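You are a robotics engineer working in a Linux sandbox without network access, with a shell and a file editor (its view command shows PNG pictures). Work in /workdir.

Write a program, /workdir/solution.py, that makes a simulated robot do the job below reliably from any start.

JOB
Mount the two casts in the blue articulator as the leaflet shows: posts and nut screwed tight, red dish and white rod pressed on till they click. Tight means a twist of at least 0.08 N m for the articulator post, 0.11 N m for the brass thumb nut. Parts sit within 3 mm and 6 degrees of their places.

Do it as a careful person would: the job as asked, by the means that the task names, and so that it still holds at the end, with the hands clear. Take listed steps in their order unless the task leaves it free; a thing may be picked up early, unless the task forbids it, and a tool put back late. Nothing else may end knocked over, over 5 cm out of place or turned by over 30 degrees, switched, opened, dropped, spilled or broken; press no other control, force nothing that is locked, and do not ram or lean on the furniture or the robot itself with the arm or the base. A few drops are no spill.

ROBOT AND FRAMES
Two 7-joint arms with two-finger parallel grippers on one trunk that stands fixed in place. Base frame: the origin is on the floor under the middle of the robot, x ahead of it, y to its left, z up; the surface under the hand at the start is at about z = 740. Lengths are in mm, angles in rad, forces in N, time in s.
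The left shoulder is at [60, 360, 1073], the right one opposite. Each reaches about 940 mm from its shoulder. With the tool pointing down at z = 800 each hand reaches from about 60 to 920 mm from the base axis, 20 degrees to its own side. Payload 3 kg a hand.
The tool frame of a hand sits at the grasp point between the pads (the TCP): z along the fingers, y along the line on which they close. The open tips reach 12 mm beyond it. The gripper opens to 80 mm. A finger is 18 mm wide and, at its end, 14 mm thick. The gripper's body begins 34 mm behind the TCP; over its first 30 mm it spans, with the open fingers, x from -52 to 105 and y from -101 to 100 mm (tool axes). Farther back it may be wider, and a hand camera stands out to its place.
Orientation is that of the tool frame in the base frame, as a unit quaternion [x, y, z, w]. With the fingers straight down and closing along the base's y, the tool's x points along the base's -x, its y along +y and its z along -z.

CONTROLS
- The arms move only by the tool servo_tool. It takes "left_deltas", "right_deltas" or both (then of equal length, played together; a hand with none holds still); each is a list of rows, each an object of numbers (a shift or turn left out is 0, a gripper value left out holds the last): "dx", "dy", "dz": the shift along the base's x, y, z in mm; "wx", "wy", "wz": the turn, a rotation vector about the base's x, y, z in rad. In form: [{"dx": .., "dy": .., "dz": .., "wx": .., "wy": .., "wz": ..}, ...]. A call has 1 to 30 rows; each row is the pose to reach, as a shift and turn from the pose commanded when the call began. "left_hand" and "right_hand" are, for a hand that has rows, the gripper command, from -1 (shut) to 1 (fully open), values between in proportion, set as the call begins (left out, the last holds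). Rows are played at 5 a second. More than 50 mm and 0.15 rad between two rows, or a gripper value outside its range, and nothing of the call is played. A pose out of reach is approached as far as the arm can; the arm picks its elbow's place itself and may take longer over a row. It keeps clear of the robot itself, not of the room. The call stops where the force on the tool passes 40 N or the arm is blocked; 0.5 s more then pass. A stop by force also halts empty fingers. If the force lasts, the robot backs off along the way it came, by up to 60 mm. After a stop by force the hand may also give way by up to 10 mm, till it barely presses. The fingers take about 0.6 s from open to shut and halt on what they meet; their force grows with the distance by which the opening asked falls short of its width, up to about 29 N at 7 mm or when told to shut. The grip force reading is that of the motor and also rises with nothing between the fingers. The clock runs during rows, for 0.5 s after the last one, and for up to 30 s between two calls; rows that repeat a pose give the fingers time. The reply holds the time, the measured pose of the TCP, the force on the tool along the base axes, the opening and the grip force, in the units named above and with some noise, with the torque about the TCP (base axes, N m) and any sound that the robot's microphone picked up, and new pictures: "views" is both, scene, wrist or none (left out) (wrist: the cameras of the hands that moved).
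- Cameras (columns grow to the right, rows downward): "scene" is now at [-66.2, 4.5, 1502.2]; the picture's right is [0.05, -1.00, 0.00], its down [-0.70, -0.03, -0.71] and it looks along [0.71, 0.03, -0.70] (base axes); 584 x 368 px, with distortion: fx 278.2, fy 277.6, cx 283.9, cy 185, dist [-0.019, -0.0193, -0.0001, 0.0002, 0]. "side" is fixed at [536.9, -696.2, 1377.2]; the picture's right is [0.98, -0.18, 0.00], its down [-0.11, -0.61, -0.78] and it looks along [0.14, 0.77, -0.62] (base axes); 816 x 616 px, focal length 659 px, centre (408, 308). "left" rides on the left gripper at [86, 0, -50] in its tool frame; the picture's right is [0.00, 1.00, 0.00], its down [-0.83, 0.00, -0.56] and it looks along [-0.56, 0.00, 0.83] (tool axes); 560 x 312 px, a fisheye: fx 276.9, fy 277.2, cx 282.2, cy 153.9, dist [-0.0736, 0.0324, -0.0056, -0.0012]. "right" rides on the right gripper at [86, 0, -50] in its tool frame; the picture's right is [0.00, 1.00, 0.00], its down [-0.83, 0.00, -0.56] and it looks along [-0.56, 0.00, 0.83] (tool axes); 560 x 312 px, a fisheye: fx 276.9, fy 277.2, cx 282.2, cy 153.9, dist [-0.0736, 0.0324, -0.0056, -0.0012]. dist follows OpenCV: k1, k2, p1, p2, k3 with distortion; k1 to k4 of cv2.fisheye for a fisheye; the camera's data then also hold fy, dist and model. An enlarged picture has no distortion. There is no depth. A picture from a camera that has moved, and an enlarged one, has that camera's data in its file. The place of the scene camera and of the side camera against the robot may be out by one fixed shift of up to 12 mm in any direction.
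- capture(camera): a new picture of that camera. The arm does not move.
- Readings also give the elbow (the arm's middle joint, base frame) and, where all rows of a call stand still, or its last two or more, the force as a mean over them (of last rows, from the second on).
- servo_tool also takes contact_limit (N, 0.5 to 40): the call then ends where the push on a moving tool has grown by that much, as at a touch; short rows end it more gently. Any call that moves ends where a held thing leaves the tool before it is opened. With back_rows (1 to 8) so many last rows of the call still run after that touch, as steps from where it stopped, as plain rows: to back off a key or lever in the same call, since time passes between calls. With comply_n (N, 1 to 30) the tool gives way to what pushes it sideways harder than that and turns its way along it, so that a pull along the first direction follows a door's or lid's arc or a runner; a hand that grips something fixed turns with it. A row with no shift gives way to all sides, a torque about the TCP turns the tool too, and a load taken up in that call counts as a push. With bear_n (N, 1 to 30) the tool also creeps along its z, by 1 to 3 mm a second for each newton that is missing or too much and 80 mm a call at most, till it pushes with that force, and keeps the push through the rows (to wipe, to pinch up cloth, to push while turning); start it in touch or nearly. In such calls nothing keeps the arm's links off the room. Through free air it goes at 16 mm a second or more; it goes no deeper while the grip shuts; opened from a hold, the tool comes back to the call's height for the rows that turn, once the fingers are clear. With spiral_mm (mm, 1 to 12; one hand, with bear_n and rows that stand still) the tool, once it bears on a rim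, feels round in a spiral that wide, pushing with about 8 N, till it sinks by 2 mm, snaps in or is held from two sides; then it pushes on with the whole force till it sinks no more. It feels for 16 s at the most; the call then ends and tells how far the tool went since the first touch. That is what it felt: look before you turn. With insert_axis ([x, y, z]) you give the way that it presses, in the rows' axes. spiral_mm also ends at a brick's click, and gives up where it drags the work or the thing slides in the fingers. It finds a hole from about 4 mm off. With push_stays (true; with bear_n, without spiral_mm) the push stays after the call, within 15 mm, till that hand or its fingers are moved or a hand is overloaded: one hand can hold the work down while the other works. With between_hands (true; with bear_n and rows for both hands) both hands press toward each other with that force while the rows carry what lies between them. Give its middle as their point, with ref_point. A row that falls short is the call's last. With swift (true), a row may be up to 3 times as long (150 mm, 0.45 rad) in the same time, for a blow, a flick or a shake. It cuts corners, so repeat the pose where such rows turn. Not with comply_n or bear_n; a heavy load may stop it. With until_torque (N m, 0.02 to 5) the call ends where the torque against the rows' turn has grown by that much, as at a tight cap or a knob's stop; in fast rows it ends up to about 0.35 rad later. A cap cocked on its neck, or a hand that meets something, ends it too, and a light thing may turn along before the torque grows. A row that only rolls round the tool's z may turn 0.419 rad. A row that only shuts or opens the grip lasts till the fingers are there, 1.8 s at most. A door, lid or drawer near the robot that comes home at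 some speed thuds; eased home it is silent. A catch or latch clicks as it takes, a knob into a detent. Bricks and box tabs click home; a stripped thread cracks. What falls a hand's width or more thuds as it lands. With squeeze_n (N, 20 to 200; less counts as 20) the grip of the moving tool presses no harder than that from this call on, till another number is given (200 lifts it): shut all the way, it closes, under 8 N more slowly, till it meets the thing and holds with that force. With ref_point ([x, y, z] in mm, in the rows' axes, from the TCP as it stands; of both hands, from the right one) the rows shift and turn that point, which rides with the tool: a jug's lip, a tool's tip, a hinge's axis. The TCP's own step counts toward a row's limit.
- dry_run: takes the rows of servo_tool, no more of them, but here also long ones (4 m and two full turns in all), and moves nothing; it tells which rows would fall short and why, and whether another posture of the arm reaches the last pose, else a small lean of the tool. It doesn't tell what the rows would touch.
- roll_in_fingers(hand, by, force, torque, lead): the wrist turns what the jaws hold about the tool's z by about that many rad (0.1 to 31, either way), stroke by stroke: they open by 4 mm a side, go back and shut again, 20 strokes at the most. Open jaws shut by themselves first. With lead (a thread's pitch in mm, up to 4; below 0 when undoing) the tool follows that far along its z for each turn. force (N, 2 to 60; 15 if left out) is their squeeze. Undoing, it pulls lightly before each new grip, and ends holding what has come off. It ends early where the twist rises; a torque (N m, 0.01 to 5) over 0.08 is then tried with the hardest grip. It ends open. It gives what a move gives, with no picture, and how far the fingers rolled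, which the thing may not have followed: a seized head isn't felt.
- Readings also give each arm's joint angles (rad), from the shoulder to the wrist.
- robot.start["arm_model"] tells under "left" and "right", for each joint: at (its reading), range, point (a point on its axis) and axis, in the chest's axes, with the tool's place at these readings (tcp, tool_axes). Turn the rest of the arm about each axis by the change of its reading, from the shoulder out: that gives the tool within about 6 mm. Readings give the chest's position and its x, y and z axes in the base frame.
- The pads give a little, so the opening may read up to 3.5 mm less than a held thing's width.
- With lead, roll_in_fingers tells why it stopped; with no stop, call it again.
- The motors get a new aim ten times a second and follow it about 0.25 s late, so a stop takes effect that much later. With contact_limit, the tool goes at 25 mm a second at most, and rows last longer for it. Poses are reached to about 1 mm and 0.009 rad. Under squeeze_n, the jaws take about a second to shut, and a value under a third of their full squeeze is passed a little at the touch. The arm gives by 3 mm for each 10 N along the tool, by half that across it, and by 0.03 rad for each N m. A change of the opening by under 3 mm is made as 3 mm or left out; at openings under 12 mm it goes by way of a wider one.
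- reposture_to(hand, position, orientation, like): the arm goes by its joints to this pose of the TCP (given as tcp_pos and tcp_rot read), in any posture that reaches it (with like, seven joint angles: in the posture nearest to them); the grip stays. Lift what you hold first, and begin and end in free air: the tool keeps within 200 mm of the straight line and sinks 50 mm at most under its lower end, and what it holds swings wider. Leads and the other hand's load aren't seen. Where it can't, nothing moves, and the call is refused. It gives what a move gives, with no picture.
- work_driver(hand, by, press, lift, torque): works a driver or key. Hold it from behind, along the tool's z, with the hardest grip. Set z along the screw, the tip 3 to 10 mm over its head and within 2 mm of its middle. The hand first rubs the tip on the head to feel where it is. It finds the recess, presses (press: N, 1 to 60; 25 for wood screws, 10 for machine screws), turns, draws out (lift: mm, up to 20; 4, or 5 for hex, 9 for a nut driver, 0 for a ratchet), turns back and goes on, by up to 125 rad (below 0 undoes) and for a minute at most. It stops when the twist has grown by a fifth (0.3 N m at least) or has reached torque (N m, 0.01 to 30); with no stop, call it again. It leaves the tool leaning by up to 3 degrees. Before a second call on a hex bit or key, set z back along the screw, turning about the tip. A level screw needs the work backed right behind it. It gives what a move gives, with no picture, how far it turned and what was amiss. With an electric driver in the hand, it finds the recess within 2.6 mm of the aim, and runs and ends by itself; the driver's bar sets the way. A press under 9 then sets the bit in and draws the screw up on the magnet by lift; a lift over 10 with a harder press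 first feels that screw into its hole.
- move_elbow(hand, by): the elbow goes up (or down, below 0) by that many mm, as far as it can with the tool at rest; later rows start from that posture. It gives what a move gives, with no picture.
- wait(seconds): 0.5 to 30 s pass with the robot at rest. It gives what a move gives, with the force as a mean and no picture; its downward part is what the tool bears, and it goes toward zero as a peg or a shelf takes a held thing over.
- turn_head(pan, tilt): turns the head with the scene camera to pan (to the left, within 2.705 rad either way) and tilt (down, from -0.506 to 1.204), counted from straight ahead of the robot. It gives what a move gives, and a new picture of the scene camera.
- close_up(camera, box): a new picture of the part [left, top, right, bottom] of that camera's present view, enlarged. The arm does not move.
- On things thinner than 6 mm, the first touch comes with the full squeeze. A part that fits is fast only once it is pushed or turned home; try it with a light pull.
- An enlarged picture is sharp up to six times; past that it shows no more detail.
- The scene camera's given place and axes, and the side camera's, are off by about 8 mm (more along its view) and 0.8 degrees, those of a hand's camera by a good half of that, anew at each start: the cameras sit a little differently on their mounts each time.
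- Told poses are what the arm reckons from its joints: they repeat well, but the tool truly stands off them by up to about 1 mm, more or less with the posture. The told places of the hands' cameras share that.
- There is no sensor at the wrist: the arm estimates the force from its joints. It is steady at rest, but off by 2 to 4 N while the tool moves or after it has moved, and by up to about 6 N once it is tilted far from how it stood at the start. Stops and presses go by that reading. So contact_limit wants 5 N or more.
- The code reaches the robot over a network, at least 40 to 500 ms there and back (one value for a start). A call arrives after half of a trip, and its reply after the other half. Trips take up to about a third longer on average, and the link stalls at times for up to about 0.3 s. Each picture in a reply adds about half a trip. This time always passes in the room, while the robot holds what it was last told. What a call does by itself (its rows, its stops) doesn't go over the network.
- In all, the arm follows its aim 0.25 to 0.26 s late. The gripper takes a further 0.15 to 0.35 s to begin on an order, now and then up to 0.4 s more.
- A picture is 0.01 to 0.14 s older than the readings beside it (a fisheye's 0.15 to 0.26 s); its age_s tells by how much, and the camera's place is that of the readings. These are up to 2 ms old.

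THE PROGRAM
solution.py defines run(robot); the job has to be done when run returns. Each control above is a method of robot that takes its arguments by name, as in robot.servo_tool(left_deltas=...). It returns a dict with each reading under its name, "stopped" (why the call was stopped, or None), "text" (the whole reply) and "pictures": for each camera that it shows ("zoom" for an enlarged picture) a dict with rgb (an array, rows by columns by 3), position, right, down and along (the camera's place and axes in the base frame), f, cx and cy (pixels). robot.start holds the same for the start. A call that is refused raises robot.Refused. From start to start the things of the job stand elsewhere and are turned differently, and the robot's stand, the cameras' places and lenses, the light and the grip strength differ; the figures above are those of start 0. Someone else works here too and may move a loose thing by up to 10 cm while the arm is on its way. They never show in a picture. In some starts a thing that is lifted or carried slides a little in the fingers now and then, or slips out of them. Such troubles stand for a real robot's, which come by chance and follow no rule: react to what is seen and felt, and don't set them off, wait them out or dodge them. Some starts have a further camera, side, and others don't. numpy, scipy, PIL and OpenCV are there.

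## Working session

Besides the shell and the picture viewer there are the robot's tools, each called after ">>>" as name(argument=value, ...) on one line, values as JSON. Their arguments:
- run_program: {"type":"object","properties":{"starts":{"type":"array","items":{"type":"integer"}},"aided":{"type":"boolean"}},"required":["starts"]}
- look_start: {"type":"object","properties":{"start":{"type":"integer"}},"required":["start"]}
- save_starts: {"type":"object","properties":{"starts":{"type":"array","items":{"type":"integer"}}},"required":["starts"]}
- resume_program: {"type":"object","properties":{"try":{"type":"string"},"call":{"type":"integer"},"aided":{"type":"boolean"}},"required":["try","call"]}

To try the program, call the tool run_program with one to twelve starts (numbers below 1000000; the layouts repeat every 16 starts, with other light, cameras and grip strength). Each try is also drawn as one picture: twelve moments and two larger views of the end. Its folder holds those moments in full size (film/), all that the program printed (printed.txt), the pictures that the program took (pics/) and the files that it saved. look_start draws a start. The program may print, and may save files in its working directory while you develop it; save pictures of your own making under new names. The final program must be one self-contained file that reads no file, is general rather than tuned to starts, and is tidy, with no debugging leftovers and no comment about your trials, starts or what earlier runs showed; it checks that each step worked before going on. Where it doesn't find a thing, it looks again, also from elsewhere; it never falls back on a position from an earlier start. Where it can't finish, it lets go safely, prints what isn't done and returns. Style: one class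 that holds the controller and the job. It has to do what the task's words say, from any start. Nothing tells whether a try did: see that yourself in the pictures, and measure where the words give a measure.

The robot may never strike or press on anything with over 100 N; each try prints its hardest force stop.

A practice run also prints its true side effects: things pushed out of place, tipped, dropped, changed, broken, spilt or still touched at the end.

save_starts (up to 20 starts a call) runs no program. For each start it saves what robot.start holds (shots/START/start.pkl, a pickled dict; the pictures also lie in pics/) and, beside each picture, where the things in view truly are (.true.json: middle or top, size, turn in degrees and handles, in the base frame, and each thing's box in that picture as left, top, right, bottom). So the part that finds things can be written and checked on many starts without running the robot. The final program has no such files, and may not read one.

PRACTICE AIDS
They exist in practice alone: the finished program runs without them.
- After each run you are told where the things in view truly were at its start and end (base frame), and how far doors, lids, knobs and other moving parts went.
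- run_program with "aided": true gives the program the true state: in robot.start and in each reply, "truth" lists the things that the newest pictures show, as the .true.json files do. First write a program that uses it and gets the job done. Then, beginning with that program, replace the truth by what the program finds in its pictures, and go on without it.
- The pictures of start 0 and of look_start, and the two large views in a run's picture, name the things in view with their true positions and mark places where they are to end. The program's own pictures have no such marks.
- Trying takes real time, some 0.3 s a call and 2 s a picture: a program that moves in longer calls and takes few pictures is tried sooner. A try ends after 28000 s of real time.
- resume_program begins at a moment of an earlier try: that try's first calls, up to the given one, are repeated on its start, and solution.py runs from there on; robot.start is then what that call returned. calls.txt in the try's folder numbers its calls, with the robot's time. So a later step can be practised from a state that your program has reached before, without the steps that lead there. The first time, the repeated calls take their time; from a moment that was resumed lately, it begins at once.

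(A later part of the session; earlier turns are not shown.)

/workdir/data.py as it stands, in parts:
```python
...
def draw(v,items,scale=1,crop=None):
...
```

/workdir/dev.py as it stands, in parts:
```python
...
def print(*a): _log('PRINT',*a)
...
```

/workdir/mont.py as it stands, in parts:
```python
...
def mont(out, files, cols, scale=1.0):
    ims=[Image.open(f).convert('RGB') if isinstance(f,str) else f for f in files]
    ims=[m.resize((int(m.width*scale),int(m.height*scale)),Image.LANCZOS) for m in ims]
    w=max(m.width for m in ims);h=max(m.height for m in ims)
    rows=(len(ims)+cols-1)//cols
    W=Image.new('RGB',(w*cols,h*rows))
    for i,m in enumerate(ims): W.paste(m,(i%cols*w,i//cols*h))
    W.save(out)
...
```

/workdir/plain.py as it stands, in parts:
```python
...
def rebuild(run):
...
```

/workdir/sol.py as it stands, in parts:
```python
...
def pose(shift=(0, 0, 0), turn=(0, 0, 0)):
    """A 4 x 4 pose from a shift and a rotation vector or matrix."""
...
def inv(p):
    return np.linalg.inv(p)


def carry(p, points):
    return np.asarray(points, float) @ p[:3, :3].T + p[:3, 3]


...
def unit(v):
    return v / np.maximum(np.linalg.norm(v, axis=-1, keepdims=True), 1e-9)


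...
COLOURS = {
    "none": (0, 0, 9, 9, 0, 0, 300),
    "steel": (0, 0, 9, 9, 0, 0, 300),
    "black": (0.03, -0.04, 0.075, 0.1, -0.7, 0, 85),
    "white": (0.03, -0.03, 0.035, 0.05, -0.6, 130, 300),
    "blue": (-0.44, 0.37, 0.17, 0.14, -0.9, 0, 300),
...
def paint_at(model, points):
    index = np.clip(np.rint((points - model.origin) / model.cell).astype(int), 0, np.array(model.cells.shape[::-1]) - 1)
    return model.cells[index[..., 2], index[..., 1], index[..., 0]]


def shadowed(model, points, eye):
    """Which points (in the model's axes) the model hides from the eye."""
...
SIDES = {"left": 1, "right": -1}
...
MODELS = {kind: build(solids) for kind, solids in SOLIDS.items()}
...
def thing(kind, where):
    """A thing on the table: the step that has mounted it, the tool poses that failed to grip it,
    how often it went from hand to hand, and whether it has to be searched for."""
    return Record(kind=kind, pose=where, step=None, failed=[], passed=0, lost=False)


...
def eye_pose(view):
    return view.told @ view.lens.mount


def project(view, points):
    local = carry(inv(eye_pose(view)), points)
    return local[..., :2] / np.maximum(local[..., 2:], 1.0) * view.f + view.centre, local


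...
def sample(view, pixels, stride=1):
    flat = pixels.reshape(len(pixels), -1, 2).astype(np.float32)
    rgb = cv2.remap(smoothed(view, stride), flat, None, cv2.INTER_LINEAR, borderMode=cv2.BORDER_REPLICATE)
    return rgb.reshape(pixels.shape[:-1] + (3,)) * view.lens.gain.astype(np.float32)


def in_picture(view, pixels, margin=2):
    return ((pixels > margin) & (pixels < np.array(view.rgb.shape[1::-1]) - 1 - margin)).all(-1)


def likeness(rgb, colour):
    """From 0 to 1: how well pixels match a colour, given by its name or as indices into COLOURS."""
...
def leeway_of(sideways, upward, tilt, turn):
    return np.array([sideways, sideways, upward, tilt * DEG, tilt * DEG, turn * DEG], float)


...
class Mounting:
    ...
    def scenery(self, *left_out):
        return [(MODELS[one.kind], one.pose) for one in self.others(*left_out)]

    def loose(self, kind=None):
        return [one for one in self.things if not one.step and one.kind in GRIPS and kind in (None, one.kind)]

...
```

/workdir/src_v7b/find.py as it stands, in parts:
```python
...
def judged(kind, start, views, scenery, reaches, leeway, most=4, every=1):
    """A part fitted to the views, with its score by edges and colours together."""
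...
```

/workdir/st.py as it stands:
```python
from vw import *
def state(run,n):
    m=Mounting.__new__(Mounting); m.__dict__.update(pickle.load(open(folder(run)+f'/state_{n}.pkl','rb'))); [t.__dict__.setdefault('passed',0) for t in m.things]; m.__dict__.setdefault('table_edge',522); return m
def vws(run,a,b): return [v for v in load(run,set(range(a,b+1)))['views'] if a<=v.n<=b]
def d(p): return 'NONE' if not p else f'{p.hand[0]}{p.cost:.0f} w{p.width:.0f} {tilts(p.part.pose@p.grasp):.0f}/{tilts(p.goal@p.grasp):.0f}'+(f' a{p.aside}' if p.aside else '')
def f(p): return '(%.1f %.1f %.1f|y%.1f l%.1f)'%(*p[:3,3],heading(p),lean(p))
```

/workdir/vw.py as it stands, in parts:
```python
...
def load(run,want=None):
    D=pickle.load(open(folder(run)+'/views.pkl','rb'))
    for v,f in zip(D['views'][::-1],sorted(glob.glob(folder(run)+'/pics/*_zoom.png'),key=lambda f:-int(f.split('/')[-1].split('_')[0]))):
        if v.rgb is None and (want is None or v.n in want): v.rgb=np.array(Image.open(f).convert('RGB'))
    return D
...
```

```bash
cd /workdir; cut -c1-170 runs/040_start100/log.txt
```

```text
  1138 #0 place guide pin
  1138 AIM (580.0 -73.3 915.2|y88 t13.9) pin (578.7 -72.7 889.3|y0.0 l0.7) []
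  1138 #0 insert guide pin right 
  1141      creep short 0.7 (579.2 -73.4 1023.9|y88 t13.9)
  1141      fit thread_pin bow 1 0.56/0.47 (653.4 -72.8 854.4|y-0.6 l9.7) d [ 1.2 -0.   4.3]
  1141      insert False [-8.000e-01 -1.000e-01  1.087e+02]
  1151      fit follow_frame frame 2 0.56/0.46 (645.9 -74.2 740.6|y0.9 l0.1) d [-0.3 -0.6  1.1]
  1158      creep short -0.8 (578.7 -74.7 1057.2|y87 t14.6)
  1158      held [0.1 0.2 0. ] [-1.1  0.2  0.2]
  1158      fit follow_frame frame 1 0.63/0.50 (646.3 -73.8 740.4|y0.5 l0.0) d [ 0.4  0.4 -0.2]
  1158      fit follow_frame frame 3 0.55/0.45 (646.1 -74.1 740.8|y0.8 l0.1) d [-0.3 -0.3  0.4]
  1158      fit refit bow 3 0.54/0.44 (652.0 -73.2 851.3|y-0.3 l0.7) d [-0.1  0.2 -0.1]
  1158 #10 glance 
  1158        g 0.68 (650.2 -75.5 729.5|y0.7 l0.2)
  1158        g 0.60 (653.1 -72.5 851.7|y-0.1 l0.6)
  1158 #12 sight_pin  
  1158        g 0.35 (575.4 -73.8 910.0|y-0.6 l1.1)
  1158        g 0.67 (575.3 -77.8 909.5|y-0.5 l2.5)
  1158        g 0.35 (575.5 -71.2 909.9|y-0.6 l1.4)
  1158        g 0.67 (575.3 -77.8 909.5|y-0.4 l2.5)
  1158        g 0.24 (575.7 -68.2 908.9|y-0.7 l1.9)
  1158        g 0.36 (575.3 -87.1 910.2|y-0.4 l5.9)
  1158        g 0.17 (576.5 -55.0 909.4|y-0.9 l7.1)
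  1158        g 0.26 (575.5 -89.3 910.3|y-0.4 l7.0)
  1158        g 0.17 (576.5 -54.9 909.4|y-0.9 l7.2)
  1158      SIGHT tip moved [-0.3 -5.1 -0.1] (575.2 -77.7 909.5|y-0.5 l2.5)
  1158 AIM (578.4 -75.5 916.6|y88 t16.6) pin (575.2 -77.7 909.5|y-0.5 l2.5) []
  1158 #12 insert guide pin right 
  1165      creep short 0.0 (578.1 -75.8 1024.6|y88 t16.7)
  1165      fit thread_pin bow 1 0.59/0.48 (652.4 -72.9 850.7|y-0.4 l0.7) d [ 0.4  0.3 -0.7]
  1171      creep short 0.2 (578.6 -75.4 915.8|y88 t16.2)
  1171      insert True [ 0.2  0.1 -0.8]
  1180      fit follow_frame frame 2 0.67/0.58 (646.2 -73.8 739.6|y0.4 l0.0) d [ 0.1  0.3 -1.2]
  1180      fit refit bow 2 0.55/0.45 (652.3 -73.7 850.6|y0.3 l0.9) d [ 0.2 -0.8  0.4]
  1180      fit likeliest guide pin 2 0.50/0.44 (577.5 -75.3 767.7|y0.5 l0.9) d [-0.9 -1.1 -0.2]
  1180      fit likeliest guide pin 2 0.50/0.44 (577.5 -75.3 767.7|y-1.7 l0.9) d [-0.8 -1.2  0. ]
  1180      CHECK guide pin (-0.8 -1.2 0.0|y0.0 l0.9) nominal (-0.7 -1.0 0.0|y-0.1 l0.9)
  1180 #23 review 
  1186      fit follow_frame frame 2 0.69/0.63 (646.3 -74.1 739.6|y0.4 l0.0) d [ 0.1 -0.4 -0. ]
  1186      fit follow_frame frame 2 0.69/0.63 (646.3 -74.1 739.6|y0.4 l0.0) d [ 0.  0. -0.]
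  1186      fit refit bow 2 0.56/0.47 (651.8 -74.0 850.4|y0.2 l0.8) d [-0.6  0.  -0.2]
  1186      fit likeliest nut 2 0.39/0.28 (651.5 -74.0 872.3|y0.3 l1.6) d [-0.1 -0.  -0. ]
  1186      fit likeliest nut 2 0.39/0.28 (651.5 -74.0 872.3|y0.3 l1.5) d [-0.4  0.  -0.1]
  1186      CHECK nut (-0.3 0.0 -0.1|y-0.0 l1.6) nominal (-0.9 0.1 -0.1|y-0.2 l1.6)
  1186      fit follow_frame frame 2 0.69/0.63 (646.3 -74.1 739.6|y0.4 l0.0) d [ 0. -0. -0.]
  1186      fit refit bow 2 0.56/0.47 (651.8 -74.0 850.4|y0.2 l0.7) d [ 0.  0. -0.]
  1186      fit likeliest rod 2 0.58/0.44 (699.8 -73.7 872.9|y0.1 l0.4) d [ 0.3  0.1 -0.1]
  1186      fit likeliest rod 2 0.58/0.44 (699.8 -73.7 872.9|y1.0 l0.4) d [0.  0.1 0.5]
  1186      CHECK white rod (0.0 0.1 0.5|y-0.0 l0.4) nominal (-0.5 0.0 0.5|y-0.2 l0.4)
```

```bash
cd /workdir; awk '$2>380 && $2<760' runs/037_start106/calls.txt | awk '{printf "%s:%d%s ", $1,$2,substr($4,1,1)} END{print ""}' | cut -c1-2200; ls runs/037_start106/film
```

```text
133:380c 134:384s 135:384c 136:388s 137:388c 138:389c 139:396s 140:396s 141:396c 142:398s 143:402s 144:403s 145:405s 146:407s 147:407c 148:409s 149:409c 150:410s 151:413s 152:414s 153:416s 154:418s 155:418c 156:423s 157:423c 158:426s 159:426c 160:426c 161:433s 162:434s 163:434c 164:436s 165:440s 166:441s 167:443s 168:445s 169:448s 170:448c 171:449s 172:450s 173:453s 174:454s 175:455s 176:456c 177:460s 178:460c 179:466s 180:469s 181:469c 182:474s 183:474c 184:477s 185:481s 186:544r 187:566r 188:578r 189:579s 190:581s 191:582s 192:583c 193:587s 194:587c 195:592s 196:592c 197:592c 198:597s 199:597c 200:599s 201:603s 202:603s 203:605s 204:607s 205:607c 206:612s 207:612c 208:619s 209:619c 210:619c 211:624s 212:624c 213:626s 214:630s 215:631s 216:633s 217:638s 218:640s 219:640c 220:642s 221:643s 222:645s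 223:646s 224:648s 225:648c 226:654s 227:654c 228:658s 229:658c 230:658c 231:664s 232:664c 233:665s 234:669s 235:670s 236:672s 237:677s 238:680s 239:680c 240:681s 241:682s 242:684s 243:691s 244:692s 245:694s 246:695s 247:695c 248:700s 249:700c 250:707s 251:708s 252:708c 253:711s 254:711c 255:715s 256:715c 257:715c 258:718s 259:718c 260:720s 261:720c 262:724s 263:724c 264:736s 265:736c 266:737s 267:737c 268:739s 269:739c 270:741s 271:741c 272:744s 273:746s 274:746c 275:748s 276:748c 277:749s 278:749c 279:751s 280:751c 281:755s 282:759s 283:759c 
00_0s.png
01_37s.png
02_94s.png
03_141s.png
04_235s.png
05_396s.png
06_545s.png
07_759s.png
08_1104s.png
09_1472s.png
10_1637s.png
11_1896s.png
```

View /workdir/runs/037_start106/film.png

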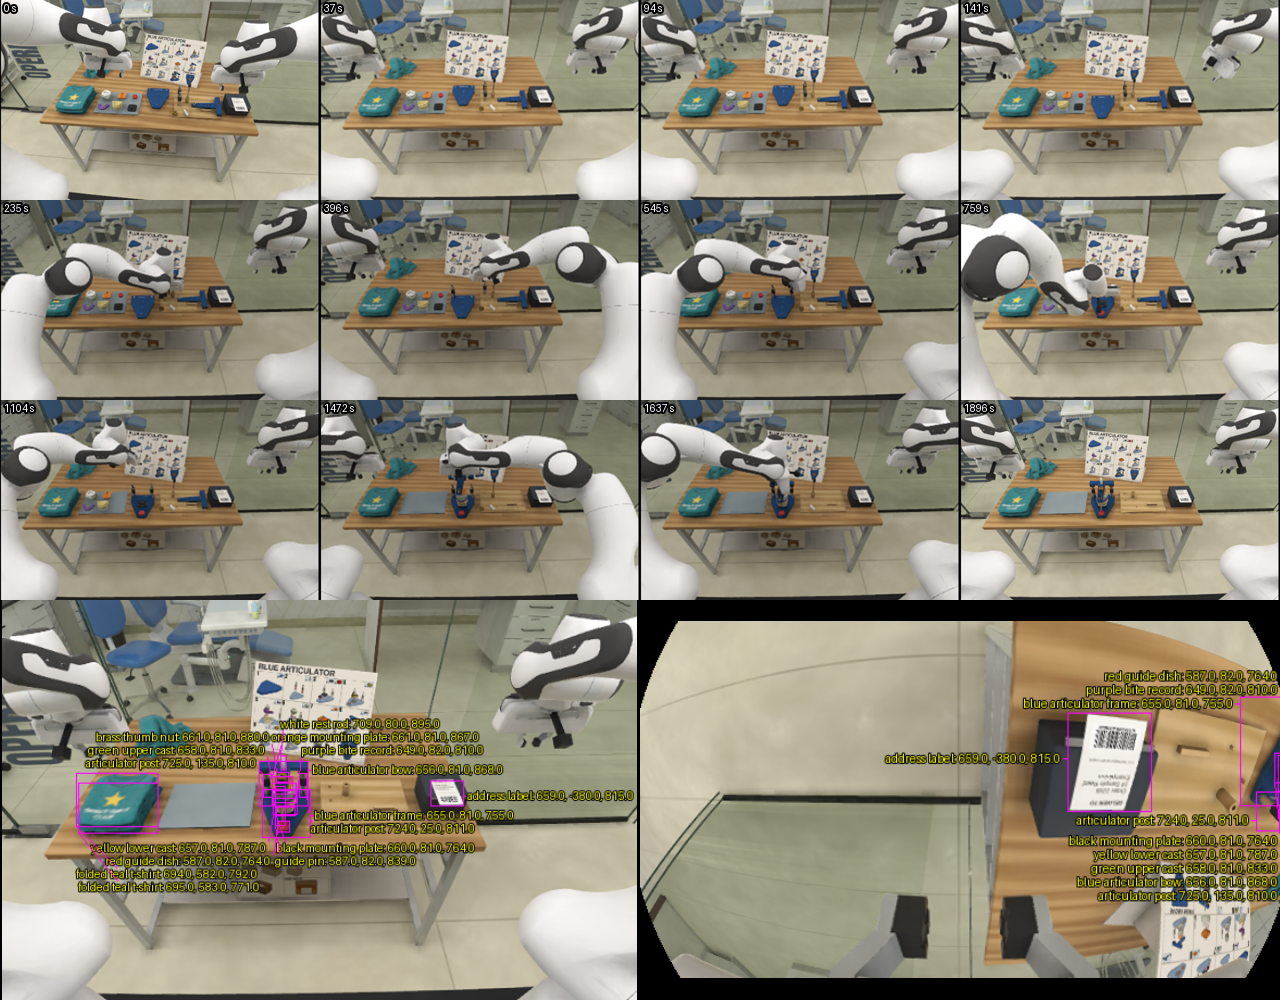

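```bash
cd /workdir && python build.py && cat > t73.py <<'EOF'
from plain import *
m,views,V=rebuild('37:106')
print({h:m.lenses[h].gain.round(2) for h in SIDES})
print([(t.kind,f(t.pose),t.lost) for t in m.things])
p=m.loose('lower cast')[0]
pickle.dump((m.lenses,m.things),open('cal106.pkl','wb'))
for h in SIDES:
    vs=[v for v in views if v.lens is m.lenses[h]]
    r=judged('lower cast',p.pose,vs,m.scenery(p),(3,2,1.5),leeway_of(3,2,3,5)); print('survey',h,r.edges,r.score)
ims=[]
for n in (252,254,256,257,259,261,263,265,267,269):
    v=V(n,'left',80); r=judged('lower cast',p.pose,[v],m.scenery(p),(6,4,2.5,1.5),leeway_of(5,4,8,10)); print(n,'%.2f %.2f'%(r.edges,r.score),f(r.pose))
    im=draw(v,[]); ims.append(im)
mont('m.png',ims[2:8],3,.75)
EOF
python t73.py; sed -n '/^COLOURS/,/^}/p' src/*.py; sed -n '/^def tints/,/^def views_of/p' src/find.py
```

```text
{'left': array([0.95, 1.  , 1.07]), 'right': array([0.98, 1.  , 1.05])}
[('frame', '(750.2 80.3 740.0|y0.1 l0.0)', False), ('bow', '(694.2 -219.5 744.2|y-92.9 l4.9)', np.False_), ('orange plate', '(750.3 307.0 748.0|y-179.9 l0.0)', np.False_), ('bite record', '(660.6 403.1 748.0|y-0.1 l0.0)', np.False_), ('dish', '(750.2 223.1 748.0|y0.0 l0.0)', np.False_), ('lower cast', '(606.1 -395.4 781.4|y99.2 l94.2)', np.True_), ('upper cast', '(734.6 400.2 748.0|y157.5 l0.0)', np.False_), ('black plate', '(652.5 223.0 748.0|y-180.0 l0.0)', np.False_), ('nut', '(625.5 -30.3 748.0|y0.0 l0.0)', np.False_), ('post', '(761.9 -54.6 748.0|y0.0 l0.0)', np.False_), ('post', '(700.0 -54.8 748.0|y0.0 l0.0)', np.False_), ('guide pin', '(728.3 -102.3 747.9|y-1.1 l1.4)', np.False_), ('rod', '(651.8 -83.5 755.1|y28.3 l89.9)', np.False_), ('cast board', '(700.8 315.1 738.8|y0.0 l0.1)', False), ('parts board', '(700.7 -155.0 737.3|y0.0 l0.4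)', False)]
survey left 0.0 0.0
survey right 0.21484080079302068 0.11135643478218762
252 0.00 0.00 (606.1 -395.4 781.4|y99.2 l94.2)
254 0.00 0.00 (606.1 -395.4 781.4|y99.2 l94.2)
256 0.00 0.00 (606.1 -395.4 781.4|y99.2 l94.2)
257 0.00 0.00 (606.1 -395.4 781.4|y99.2 l94.2)
259 0.00 0.00 (606.1 -395.4 781.4|y99.2 l94.2)
261 0.00 0.00 (606.1 -395.4 781.4|y99.2 l94.2)
263 0.00 0.00 (606.1 -395.4 781.4|y99.2 l94.2)
265 0.00 0.00 (606.1 -395.4 781.4|y99.2 l94.2)
267 0.00 0.00 (606.1 -395.4 781.4|y99.2 l94.2)
269 0.00 0.00 (606.1 -395.4 781.4|y99.2 l94.2)
COLOURS = {
    "none": (0, 0, 9, 9, 0, 0, 300),
    "steel": (0, 0, 9, 9, 0, 0, 300),
    "black": (0.03, -0.04, 0.075, 0.1, -0.7, 0, 85),
    "white": (0.03, -0.03, 0.035, 0.05, -0.6, 130, 300),
    "blue": (-0.44, 0.37, 0.17, 0.14, -0.9, 0, 300),
    "red": (0.85, -0.04, 0.17, 0.08, 0, 0, 300),
    "orange": (0.44, -0.69, 0.055, 0.1, -0.5, 90, 300),
    "yellow": (0.07, -0.35, 0.025, 0.06, -0.3, 70, 300),
    "green": (-0.15, -0.09, 0.04, 0.035, 0, 60, 300),
    "purple": (0.33, 0.54, 0.09, 0.12, 0.3, 0, 300),
    "brass": (0.24, -0.73, 0.08, 0.13, -0.75, 30, 170),
    "wood": (0.19, -0.31, 0.045, 0.07, -0.8, 50, 300),
    "grey": (-0.07, 0.05, 0.04, 0.04, -0.6, 60, 220),
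    "silver": (0.02, -0.04, 0.05, 0.07, -0.6, 80, 175),
}
def tints(model, where, view, scenery):
    """How well the picture has a model's colours: at the samples of its skin that are in sight, and just outside it."""
    eye = carry(inv(where), eye_pose(view)[:3, 3])
    others = [(m, inv(p) @ where) for m, p in blockers(view, scenery, carry(where, model.middle), model.radius)]
    skin = model.tinted[::len(model.tinted) // 400 + 1]
    skin = skin[~shadowed(model, skin + unit(eye - skin), eye)]
    for other, into in others:
        skin = skin[~shadowed(other, carry(into, skin), carry(into, eye))]
    index, outline, _ = visible_edges(model, eye, others, 2)
    index = index[outline & (model.colour[index] > STEEL)]
    rim = model.place[index] + 4 * model.outward[index]
    free = ~shadowed(model, rim, eye) & ~shadowed(model, rim + 300 * unit(rim - eye), eye)
    for points, colour in ((skin, paint_at(model, skin)), (rim[free], model.colour[index[free]])):
        pixels = project(view, carry(where, points))[0]
        shown = in_picture(view, pixels)
        yield likeness(sample(view, pixels[shown, None])[:, 0], colour[shown]) if shown.any() else np.zeros(0)


def agreement(model, where, views, scenery):
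    """From 0 to 1: how much of a model's visible skin has its colour, and how little of its surroundings have."""
    inside, outside = (np.concatenate([np.zeros(5), *each]).mean()
                       for each in zip(*(tints(model, where, view, scenery) for view in views)))
    return np.sqrt(inside) * (1 - 0.6 * outside)


def judged(kind, start, views, scenery, reaches, leeway, most=4, every=1):
    """A part fitted to the views, with its score by edges and colours together."""
    model = MODELS[kind]
    views = views_of(views, carry(start, model.middle), most)
    where, edges = fit(model, start, views, scenery, reaches, leeway, every=every)
    colours = 1.0 if kind in BOARDS else agreement(model, where, views, scenery)
    if kind == "fallen pin":
        colours = np.sqrt(colours * agreement(MODELS["guide pin"], where, views, scenery))
    return Record(pose=where, edges=edges, score=edges * colours * (0.8 if lean(where) > 120 else 1.0))


def supported(model, where, scenery):
    """Whether a part's middle is about over the places at which it nearly touches the ground or the scenery."""
    points = carry(where, model.coarse) - 6 * UP
    middle, touching = points.mean(0), points[:, 2] < TABLE + 8
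    for other, place in scenery:
        if norm(carry(place, other.middle) - middle) < other.radius + model.radius:
            touching |= paint_at(other, carry(inv(place), points)) > 0
    feet, margin = np.float32(points[touching, :2]), max(12, 0.33 * model.radius)
    return len(feet) > 0 and cv2.pointPolygonTest(cv2.convexHull(feet), middle[:2], True) > -margin


def best_fit(kind, starts, views, scenery):
    """Fits many rough poses coarsely and ever fewer of them finely. Returns the best, or None."""
    flat = kind == "frame" or kind in BOARDS
    stages = (((10, 6), 3, 3, 8), ((5, 3), 3, 2, 3), ((3, 2, 1.5), 4, 1, 1))
    fits = []
    for reaches, most, every, keep in stages:
        leeway = leeway_of(6, 1, 0.2, 10) if flat else leeway_of(6, 4, 6, 10)
        fits = [judged(kind, start, views, scenery, reaches, leeway, most, every) for start in starts]
        for one in fits:
            one.score *= 1 if flat or supported(MODELS[kind], one.pose, scenery) else 0.6
        fits = sorted(fits, key=lambda one: -one.score)[:keep]
        starts = [one.pose for one in fits]
    return fits[0] if fits else None


def find(kind, views, area, scenery, unusual=False, floors=(0,)):
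    """The best pose of a part in an area, away from the things already known there, or None."""
    middle = MODELS[kind].middle
    known = [(carry(where, model.middle), (model.high - model.low)[:2].min() / 2) for model, where in scenery
             if model is MODELS[kind] or min(floors) == 0 and kind not in BOARDS]
    starts = []
    for group in guesses(kind, views, area, unusual, floors):
        places = []
        for guess in group:
            place = carry(guess, middle)
            taken = any(norm((place - other)[:2]) < size < 40 for other, size in known)
            if not taken and len(places) < (8 if unusual else 26) and sum(norm(place - p) < 30 for p in places) < 18:
                starts.append(guess)
                places.append(place)
    return best_fit(kind, starts, views, scenery)


def find_any_way(kind, views, area, scenery, floors=(0,), enough=0.28):
    """Like find, but unless a usual way of lying fits well enough it also tries the part tilted and toppled."""
    middle = MODELS[kind].middle
    usual = likeliest([find(kind, views, area, scenery, False, floors)])
    if usual.score > enough and abs(wrap(lean(usual.pose), 90)) < 4 or kind == "frame" or kind in BOARDS:
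        return usual
    if usual.score > 0.25:
        area = square(carry(usual.pose, middle), MODELS[kind].radius + 30)
    other = likeliest([find(kind, views, area, scenery, True, floors)])
    best = other if other.score > 1.05 * usual.score else usual
    for _ in range(2):
        if 0.05 < best.score < 0.42:
            turns = [best.pose[:3, 2] * yaw * DEG for yaw in range(0, PERIOD[kind], 15)]
            turns += [spin(way)[:3, 0] * tilt * DEG for way in range(0, 360, 60) for tilt in (18, 40)]
            starts = [nudge(best.pose, np.r_[0, 0, 0, turn], carry(best.pose, middle)) for turn in turns]
            other = best_fit(kind, starts, views, scenery)
            if other.score < 1.05 * best.score:
                break
            best = other
    return best


def likeliest(fits):
    return max(filter(None, fits), key=lambda one: one.score, default=Record(score=0.0, pose=np.eye(4)))


def bare_table(views, area):
    """Masks of an area: where some view shows bare wood, and where something else stands on the table."""
    tint, cover = np.moveaxis(plan_views(views, ("wood",), TABLE, area).max(0), -1, 0)
    wood = cv2.medianBlur((tint > 0.4).astype(np.uint8), 5)
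    table = np.zeros_like(wood)
    cv2.fillConvexPoly(table, cv2.convexHull(cv2.findNonZero(wood)), 1)
    return wood > 0, (table > wood) & (cover > 0.9)


def cells_of(points, area, mask):
    """The indices of points in a mask of an area."""
    cells = np.rint((points[:, :2] - area[0]) / GRID).astype(int)
    return tuple(np.clip(cells[:, ::-1], 0, np.array(mask.shape) - 1).T)


def footprints(things, area, shape, margin):
    mask = np.zeros(shape, np.uint8)
    for one in things:
        cells = (carry(one.pose, MODELS[one.kind].coarse)[:, :2] - area[0]) / GRID
        cv2.fillConvexPoly(mask, cv2.convexHull(np.rint(cells).astype(np.int32)), 1)
    return cv2.distanceTransform(1 - mask, cv2.DIST_L2, 3) * GRID <= margin


def flat_room(wood, area, things):
    """A mask of an area: the bare table and the boards' tops, less their edges and all that stands on them."""
    boards = [one for one in things if one.kind in BOARDS]
    rims = footprints(boards, area, wood.shape, 6)
    room = wood & ~rims | ndimage.binary_erosion(rims, iterations=6)
    for board in boards:
        points = MODELS[board.kind].coarse
        room[cells_of(carry(board.pose, points[points[:, 2] > 9]), area, room)] = False
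    return room & ~footprints([one for one in things if one.kind not in BOARDS], area, wood.shape, 4)


def clutter_points(views, mask, area, back):
    """Points that stand for things of unknown shape: over a mask of an area, wherever no view sees past to the wood.
    Beyond an x, where the leaflet stands, they may be tall."""
    layers = []
    for height in (20, 45, 75, 130, 190):
        mask = mask & (plan_views(views, ("wood",), TABLE + height, area).max(0)[..., 0] < 0.4)
        solid = cv2.morphologyEx(cv2.medianBlur(mask.astype(np.uint8), 7), cv2.MORPH_OPEN, np.ones((9, 9), np.uint8))
        solid = cv2.dilate(solid, np.ones((3, 3), np.uint8), iterations=4 * (height == 20))
        places = np.argwhere(solid[::5, ::5])[:, ::-1] * 5 * GRID + area[0]
        layers.append(level(places[(places[:, 0] > back) | (height < 100)], TABLE + height))
    return np.concatenate(layers)
```

View /workdir/m.png

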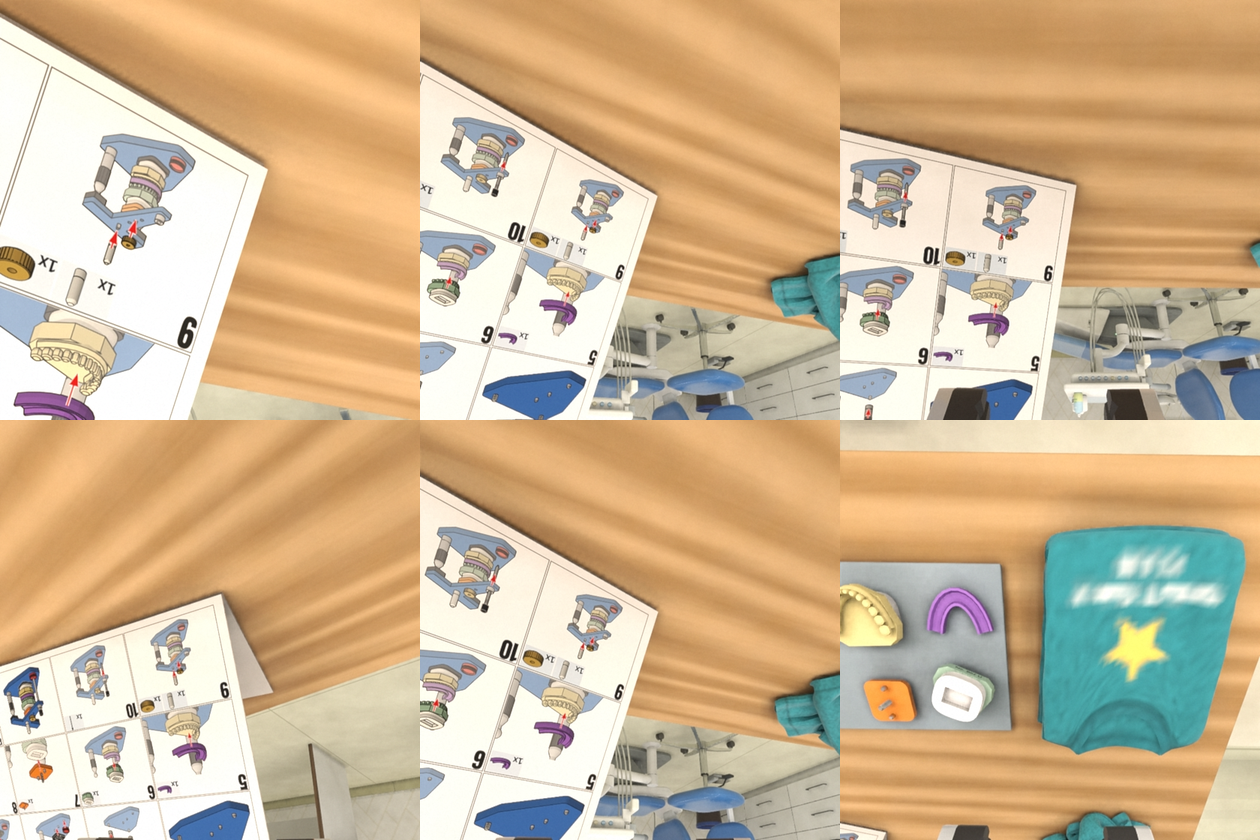

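```bash
cd /workdir && sed -n '/^def plan_views/,/^def tints/p' src/find.py; cat > t74.py <<'EOF'
from plain import *
m,views,V=rebuild('37:106')
p=thing('lower cast',pose((652,310,748)))
sc=[s for s in m.scenery()]
for n in (7,9):
    pass
for v in views:
    r=judged('lower cast',p.pose,[v],sc,(6,4,2.5,1.5),leeway_of(5,4,8,10))
    if r.edges>0:
        model=MODELS['lower cast']; eye=carry(inv(r.pose),eye_pose(v)[:3,3]); skin=model.tinted; skin=skin[~shadowed(model,skin+unit(eye-skin),eye)]
        px=project(v,carry(r.pose,skin))[0]; ok=in_picture(v,px); rgb=sample(v,px[ok,None])[:,0]; col=paint_at(model,skin[ok])
        y=col==list(COLOURS).index('yellow')
        if y.sum()>10:
            L=np.log(rgb[y]+12); print(v.n,'%.2f %.2f'%(r.edges,r.score),f(r.pose),'a',np.percentile(L[:,0]-L[:,1],(20,50,80)).round(3),'b',np.percentile(L[:,2]-L[:,1],(20,50,80)).round(3),'raw',np.median(rgb[y]/v.lens.gain,0).round(),'like',likeness(rgb[y],'yellow').mean().round(2))
pickle.dump((m.things,m.area,[Record(**{**v.__dict__,'cache':{}}) for v in views]),open('v106.pkl','wb'))
EOF
python t74.py
```

```text
def plan_views(views, colours, height, area):
    """Each view's tint picture as it falls on a level plane; rows run along y and columns along x."""
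    corner, size = area[0], np.ceil((area[1] - area[0]) / GRID).astype(int)
    plane = np.array([[GRID, 0, corner[0]], [0, GRID, corner[1]], [0, 0, height], [0, 0, 1]])
    maps = []
    for view in views:
        lens = np.array([[view.f, 0, view.centre[0]], [0, view.f, view.centre[1]], [0, 0, 1]])
        maps.append(cv2.warpPerspective(tint_picture(view, colours), lens @ inv(eye_pose(view))[:3] @ plane,
                                        tuple(map(int, size)), flags=cv2.INTER_LINEAR | cv2.WARP_INVERSE_MAP))
    return np.array(maps)


def square(middle, half):
    return np.array([middle[:2] - half, middle[:2] + half])


def without_sheets(tint, size):
    """A tint map less its patches that are over so many cells wide each way, such as sheets of paper."""
    filled = cv2.morphologyEx(tint, cv2.MORPH_CLOSE, np.ones((9, 9), np.uint8))
    sheets = cv2.morphologyEx(filled, cv2.MORPH_OPEN, np.ones((size | 1,) * 2, np.uint8))
    return np.maximum(tint - cv2.dilate(sheets, np.ones((9, 9), np.uint8)), 0)


def stencil(points):
    """A filter that rewards the outline of the points being filled, and its surroundings being empty."""
    half = int(np.linalg.norm(points, axis=1).max() / GRID) + 7
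    inside = np.zeros((2 * half + 1,) * 2, np.uint8)
    cells = np.rint(points / GRID).astype(int) + half
    inside[cells[:, 1], cells[:, 0]] = 1
    inside = cv2.morphologyEx(inside, cv2.MORPH_CLOSE, np.ones((3, 3), np.uint8))
    distance = cv2.distanceTransform(1 - inside, cv2.DIST_L2, 3)
    around = (distance > 2) & (distance <= 6)
    return (inside / inside.sum() - 0.7 * around / around.sum()).astype(np.float32)


def rests(kind, unusual):
    """How a part may lie, as (turn, height of its lowest point over the table)."""
    if kind == "frame" or kind in BOARDS:
        return [] if unusual else [(np.eye(4), 0.0)]
    usual_leans, other_leans = LEANS.get(kind, ((0,), (20, 42, 65, 90, 145, 180)))
    if not unusual:
        return [(pitch(tilt), 6.0) for tilt in usual_leans]
    return [(pitch(tilt) @ spin(way), 2.0) for tilt in other_leans
            for way in range(0, 1 if tilt == 180 else PERIOD[kind] or 1, 90 if tilt > 60 else 45)]


def guesses(kind, views, area, unusual, floors):
    """For each way in which a part may lie, its rough poses in an area and at some heights over the table,
    from its colours alone; the likeliest first."""
    model = MODELS[kind]
    colours = tuple(np.unique(paint_at(model, model.tinted)))

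    @cache
    def tint_map(height):
        tint, cover = np.moveaxis(plan_views(views, colours, height, area).sum(0), -1, 0)
        return without_sheets(tint / np.maximum(cover, 1.2), int(2 * model.radius / GRID))

    for rest, height in rests(kind, unusual):
        rest = pose((0, 0, TABLE + height - carry(rest, model.skin)[:, 2].min())) @ rest
        points = carry(rest, model.tinted)
        middle = points.mean(0)
        period = PERIOD[kind] if lean(rest) % 180 < 1 else 360
        turns = int(np.ceil(period * DEG * model.radius / (24 if unusual else 16))) if period else 1
        found = []
        for yaw in np.arange(turns) * period / turns:
            turned = spin(yaw) @ pose(-middle * (1, 1, 0))
            shape = stencil(carry(turned, points)[:, :2])
            maps = [tint_map(4 * round((middle[2] + floor) / 4)) for floor in floors]
            matches = np.array([cv2.filter2D(each, -1, shape, borderType=cv2.BORDER_REPLICATE) for each in maps])
            match = matches.max(0)
            for _ in range(max(4, 20 // turns)):
                _, best, _, cell = cv2.minMaxLoc(match)
                if best > 0.12:
                    floor = floors[matches[:, cell[1], cell[0]].argmax()]
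                    found.append((best, pose(np.r_[area[0] + np.array(cell) * GRID, floor]) @ turned @ rest))
                cv2.circle(match, cell, 12, 0, -1)
        yield [guess for _, guess in sorted(found, key=lambda one: -one[0])]


def views_of(views, point, most):
    """The views that show a point best."""
    def merit(view):
        pixel, local = project(view, point)
        return local[2] / view.f * (1 + (np.abs(pixel - view.centre).max() / view.centre[0]) ** 4)
    return sorted([view for view in views if in_picture(view, project(view, point)[0], 5)] or views, key=merit)[:most]


def tints(model, where, view, scenery):
12 0.33 0.25 (658.9 312.6 749.7|y0.7 l10.6) a [-0.02   0.042  0.072] b [-0.345 -0.316 -0.159] raw [211. 188. 128.] like 0.57
14 0.22 0.16 (657.0 310.7 750.0|y1.1 l4.8) a [-0.049  0.018  0.074] b [-0.365 -0.319 -0.246] raw [242. 219. 150.] like 0.5
16 0.26 0.22 (654.9 309.8 750.0|y-0.4 l1.1) a [-0.003  0.055  0.078] b [-0.374 -0.331 -0.285] raw [221. 197. 133.] like 0.69
18 0.19 0.13 (658.4 310.9 747.7|y-9.4 l8.8) a [-0.049  0.027  0.068] b [-0.351 -0.307 -0.137] raw [210. 186. 128.] like 0.5
```

```bash
cd /workdir && sed -n '/^def tint_picture/,/^def plan_views/p' src/find.py; cat > t75.py <<'EOF'
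from st import *
things,area,views=pickle.load(open('v106.pkl','rb'))
ims=[]
for v in views:
    c=project(v,np.array([655,310,775.]))[0]
    if (c>40).all() and (c<520).all():
        x,y=c.astype(int); crop=v.rgb[max(y-70,0):y+70,max(x-70,0):x+70]
        g=cv2.GaussianBlur(crop,(0,0),.8).astype(np.float32)*v.lens.gain.astype(np.float32)
        lk=likeness(g,'yellow'); clip=(crop>=253)*255
        for a in (crop,np.repeat(lk[...,None]*255,3,2),clip): ims.append(Image.fromarray(a.astype(np.uint8)).resize((280,280)))
        print(v.n)
mont('m.png',ims[:12],6,.8)
EOF
python t75.py
```

```text
def tint_picture(view, colours):
    """Two channels: how well each pixel matches one of the colours, and whether it sees past the hand."""
    if view.cache.get("colours") != colours:
        clear = np.ones(view.rgb.shape[:2], np.float32)
        for model, where in own_hand(view):
            pixels, local = project(view, carry(where, model.skin))
            cv2.fillConvexPoly(clear, cv2.convexHull(pixels[local[:, 2] > 10].astype(np.int32)), 0)
        rgb = smoothed(view) * view.lens.gain.astype(np.float32)
        tint = np.max([likeness(rgb, colour) for colour in colours], axis=0)
        view.cache.update(colours=colours, tint=np.dstack([tint * clear, clear]))
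    return view.cache["tint"]


def plan_views(views, colours, height, area):
14
16
```

View /workdir/m.png

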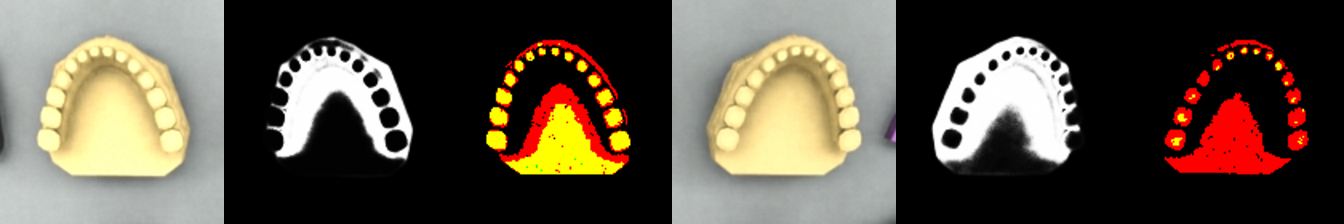

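```bash
cd /workdir; grep -n "likeness(" src/*.py | cut -c1-170; cat t37.py | head -30; nproc; free -g | head -2; ls runs | tail -42 | tr '\n' ' '
```

```text
src/find.py:18:        tint = np.max([likeness(rgb, colour) for colour in colours], axis=0)
src/find.py:125:        yield likeness(sample(view, pixels[shown, None])[:, 0], colour[shown]) if shown.any() else np.zeros(0)
src/sight.py:60:def likeness(rgb, colour):
src/sight.py:101:        match = likeness(profile, colour[keep, None])
from st import *
import time
for run in sys.argv[1:]:
    n=min(int(x.split('_')[-1][:-4]) for x in glob.glob(folder(run)+'/state_*'))
    m=state(run,n); V=vws(run,0,n); V=V[2:8]+V[12:18]; old=m.things; t=time.time()
    m.take_stock(m.frame.pose,V)
    diff=[(a.kind,round(min(norm(middle_of(a)-middle_of(b)) for b in old if b.kind==a.kind) if any(b.kind==a.kind for b in old) else -1,1),'LOST'*bool(a.lost)) for a in m.things]
    print(run,n,[x for x in diff if abs(x[1])>1 or x[2]],len(old),len(m.things),'edge %.0f'%m.table_edge,'%.0fs'%(time.time()-t),flush=True)
2
               total        used        free      shared  buff/cache   available
Mem:               3           0           3           0           0           3
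027_start77 028_start77 029_start76 029_start77 029_start78 029_start79 029_start80 029_start81 029_start82 029_start83 030_start84 030_start85 030_start86 030_start87 030_start88 030_start89 030_start90 030_start91 031_start92 031_start93 031_start94 031_start95 031_start96 031_start97 031_start98 031_start99 032_start95 033_start95 034_start95 035_start95 036_start95 037_start100 037_start101 037_start102 037_start103 037_start104 037_start105 037_start106 037_start107 038_start100 039_start100 040_start100 
```

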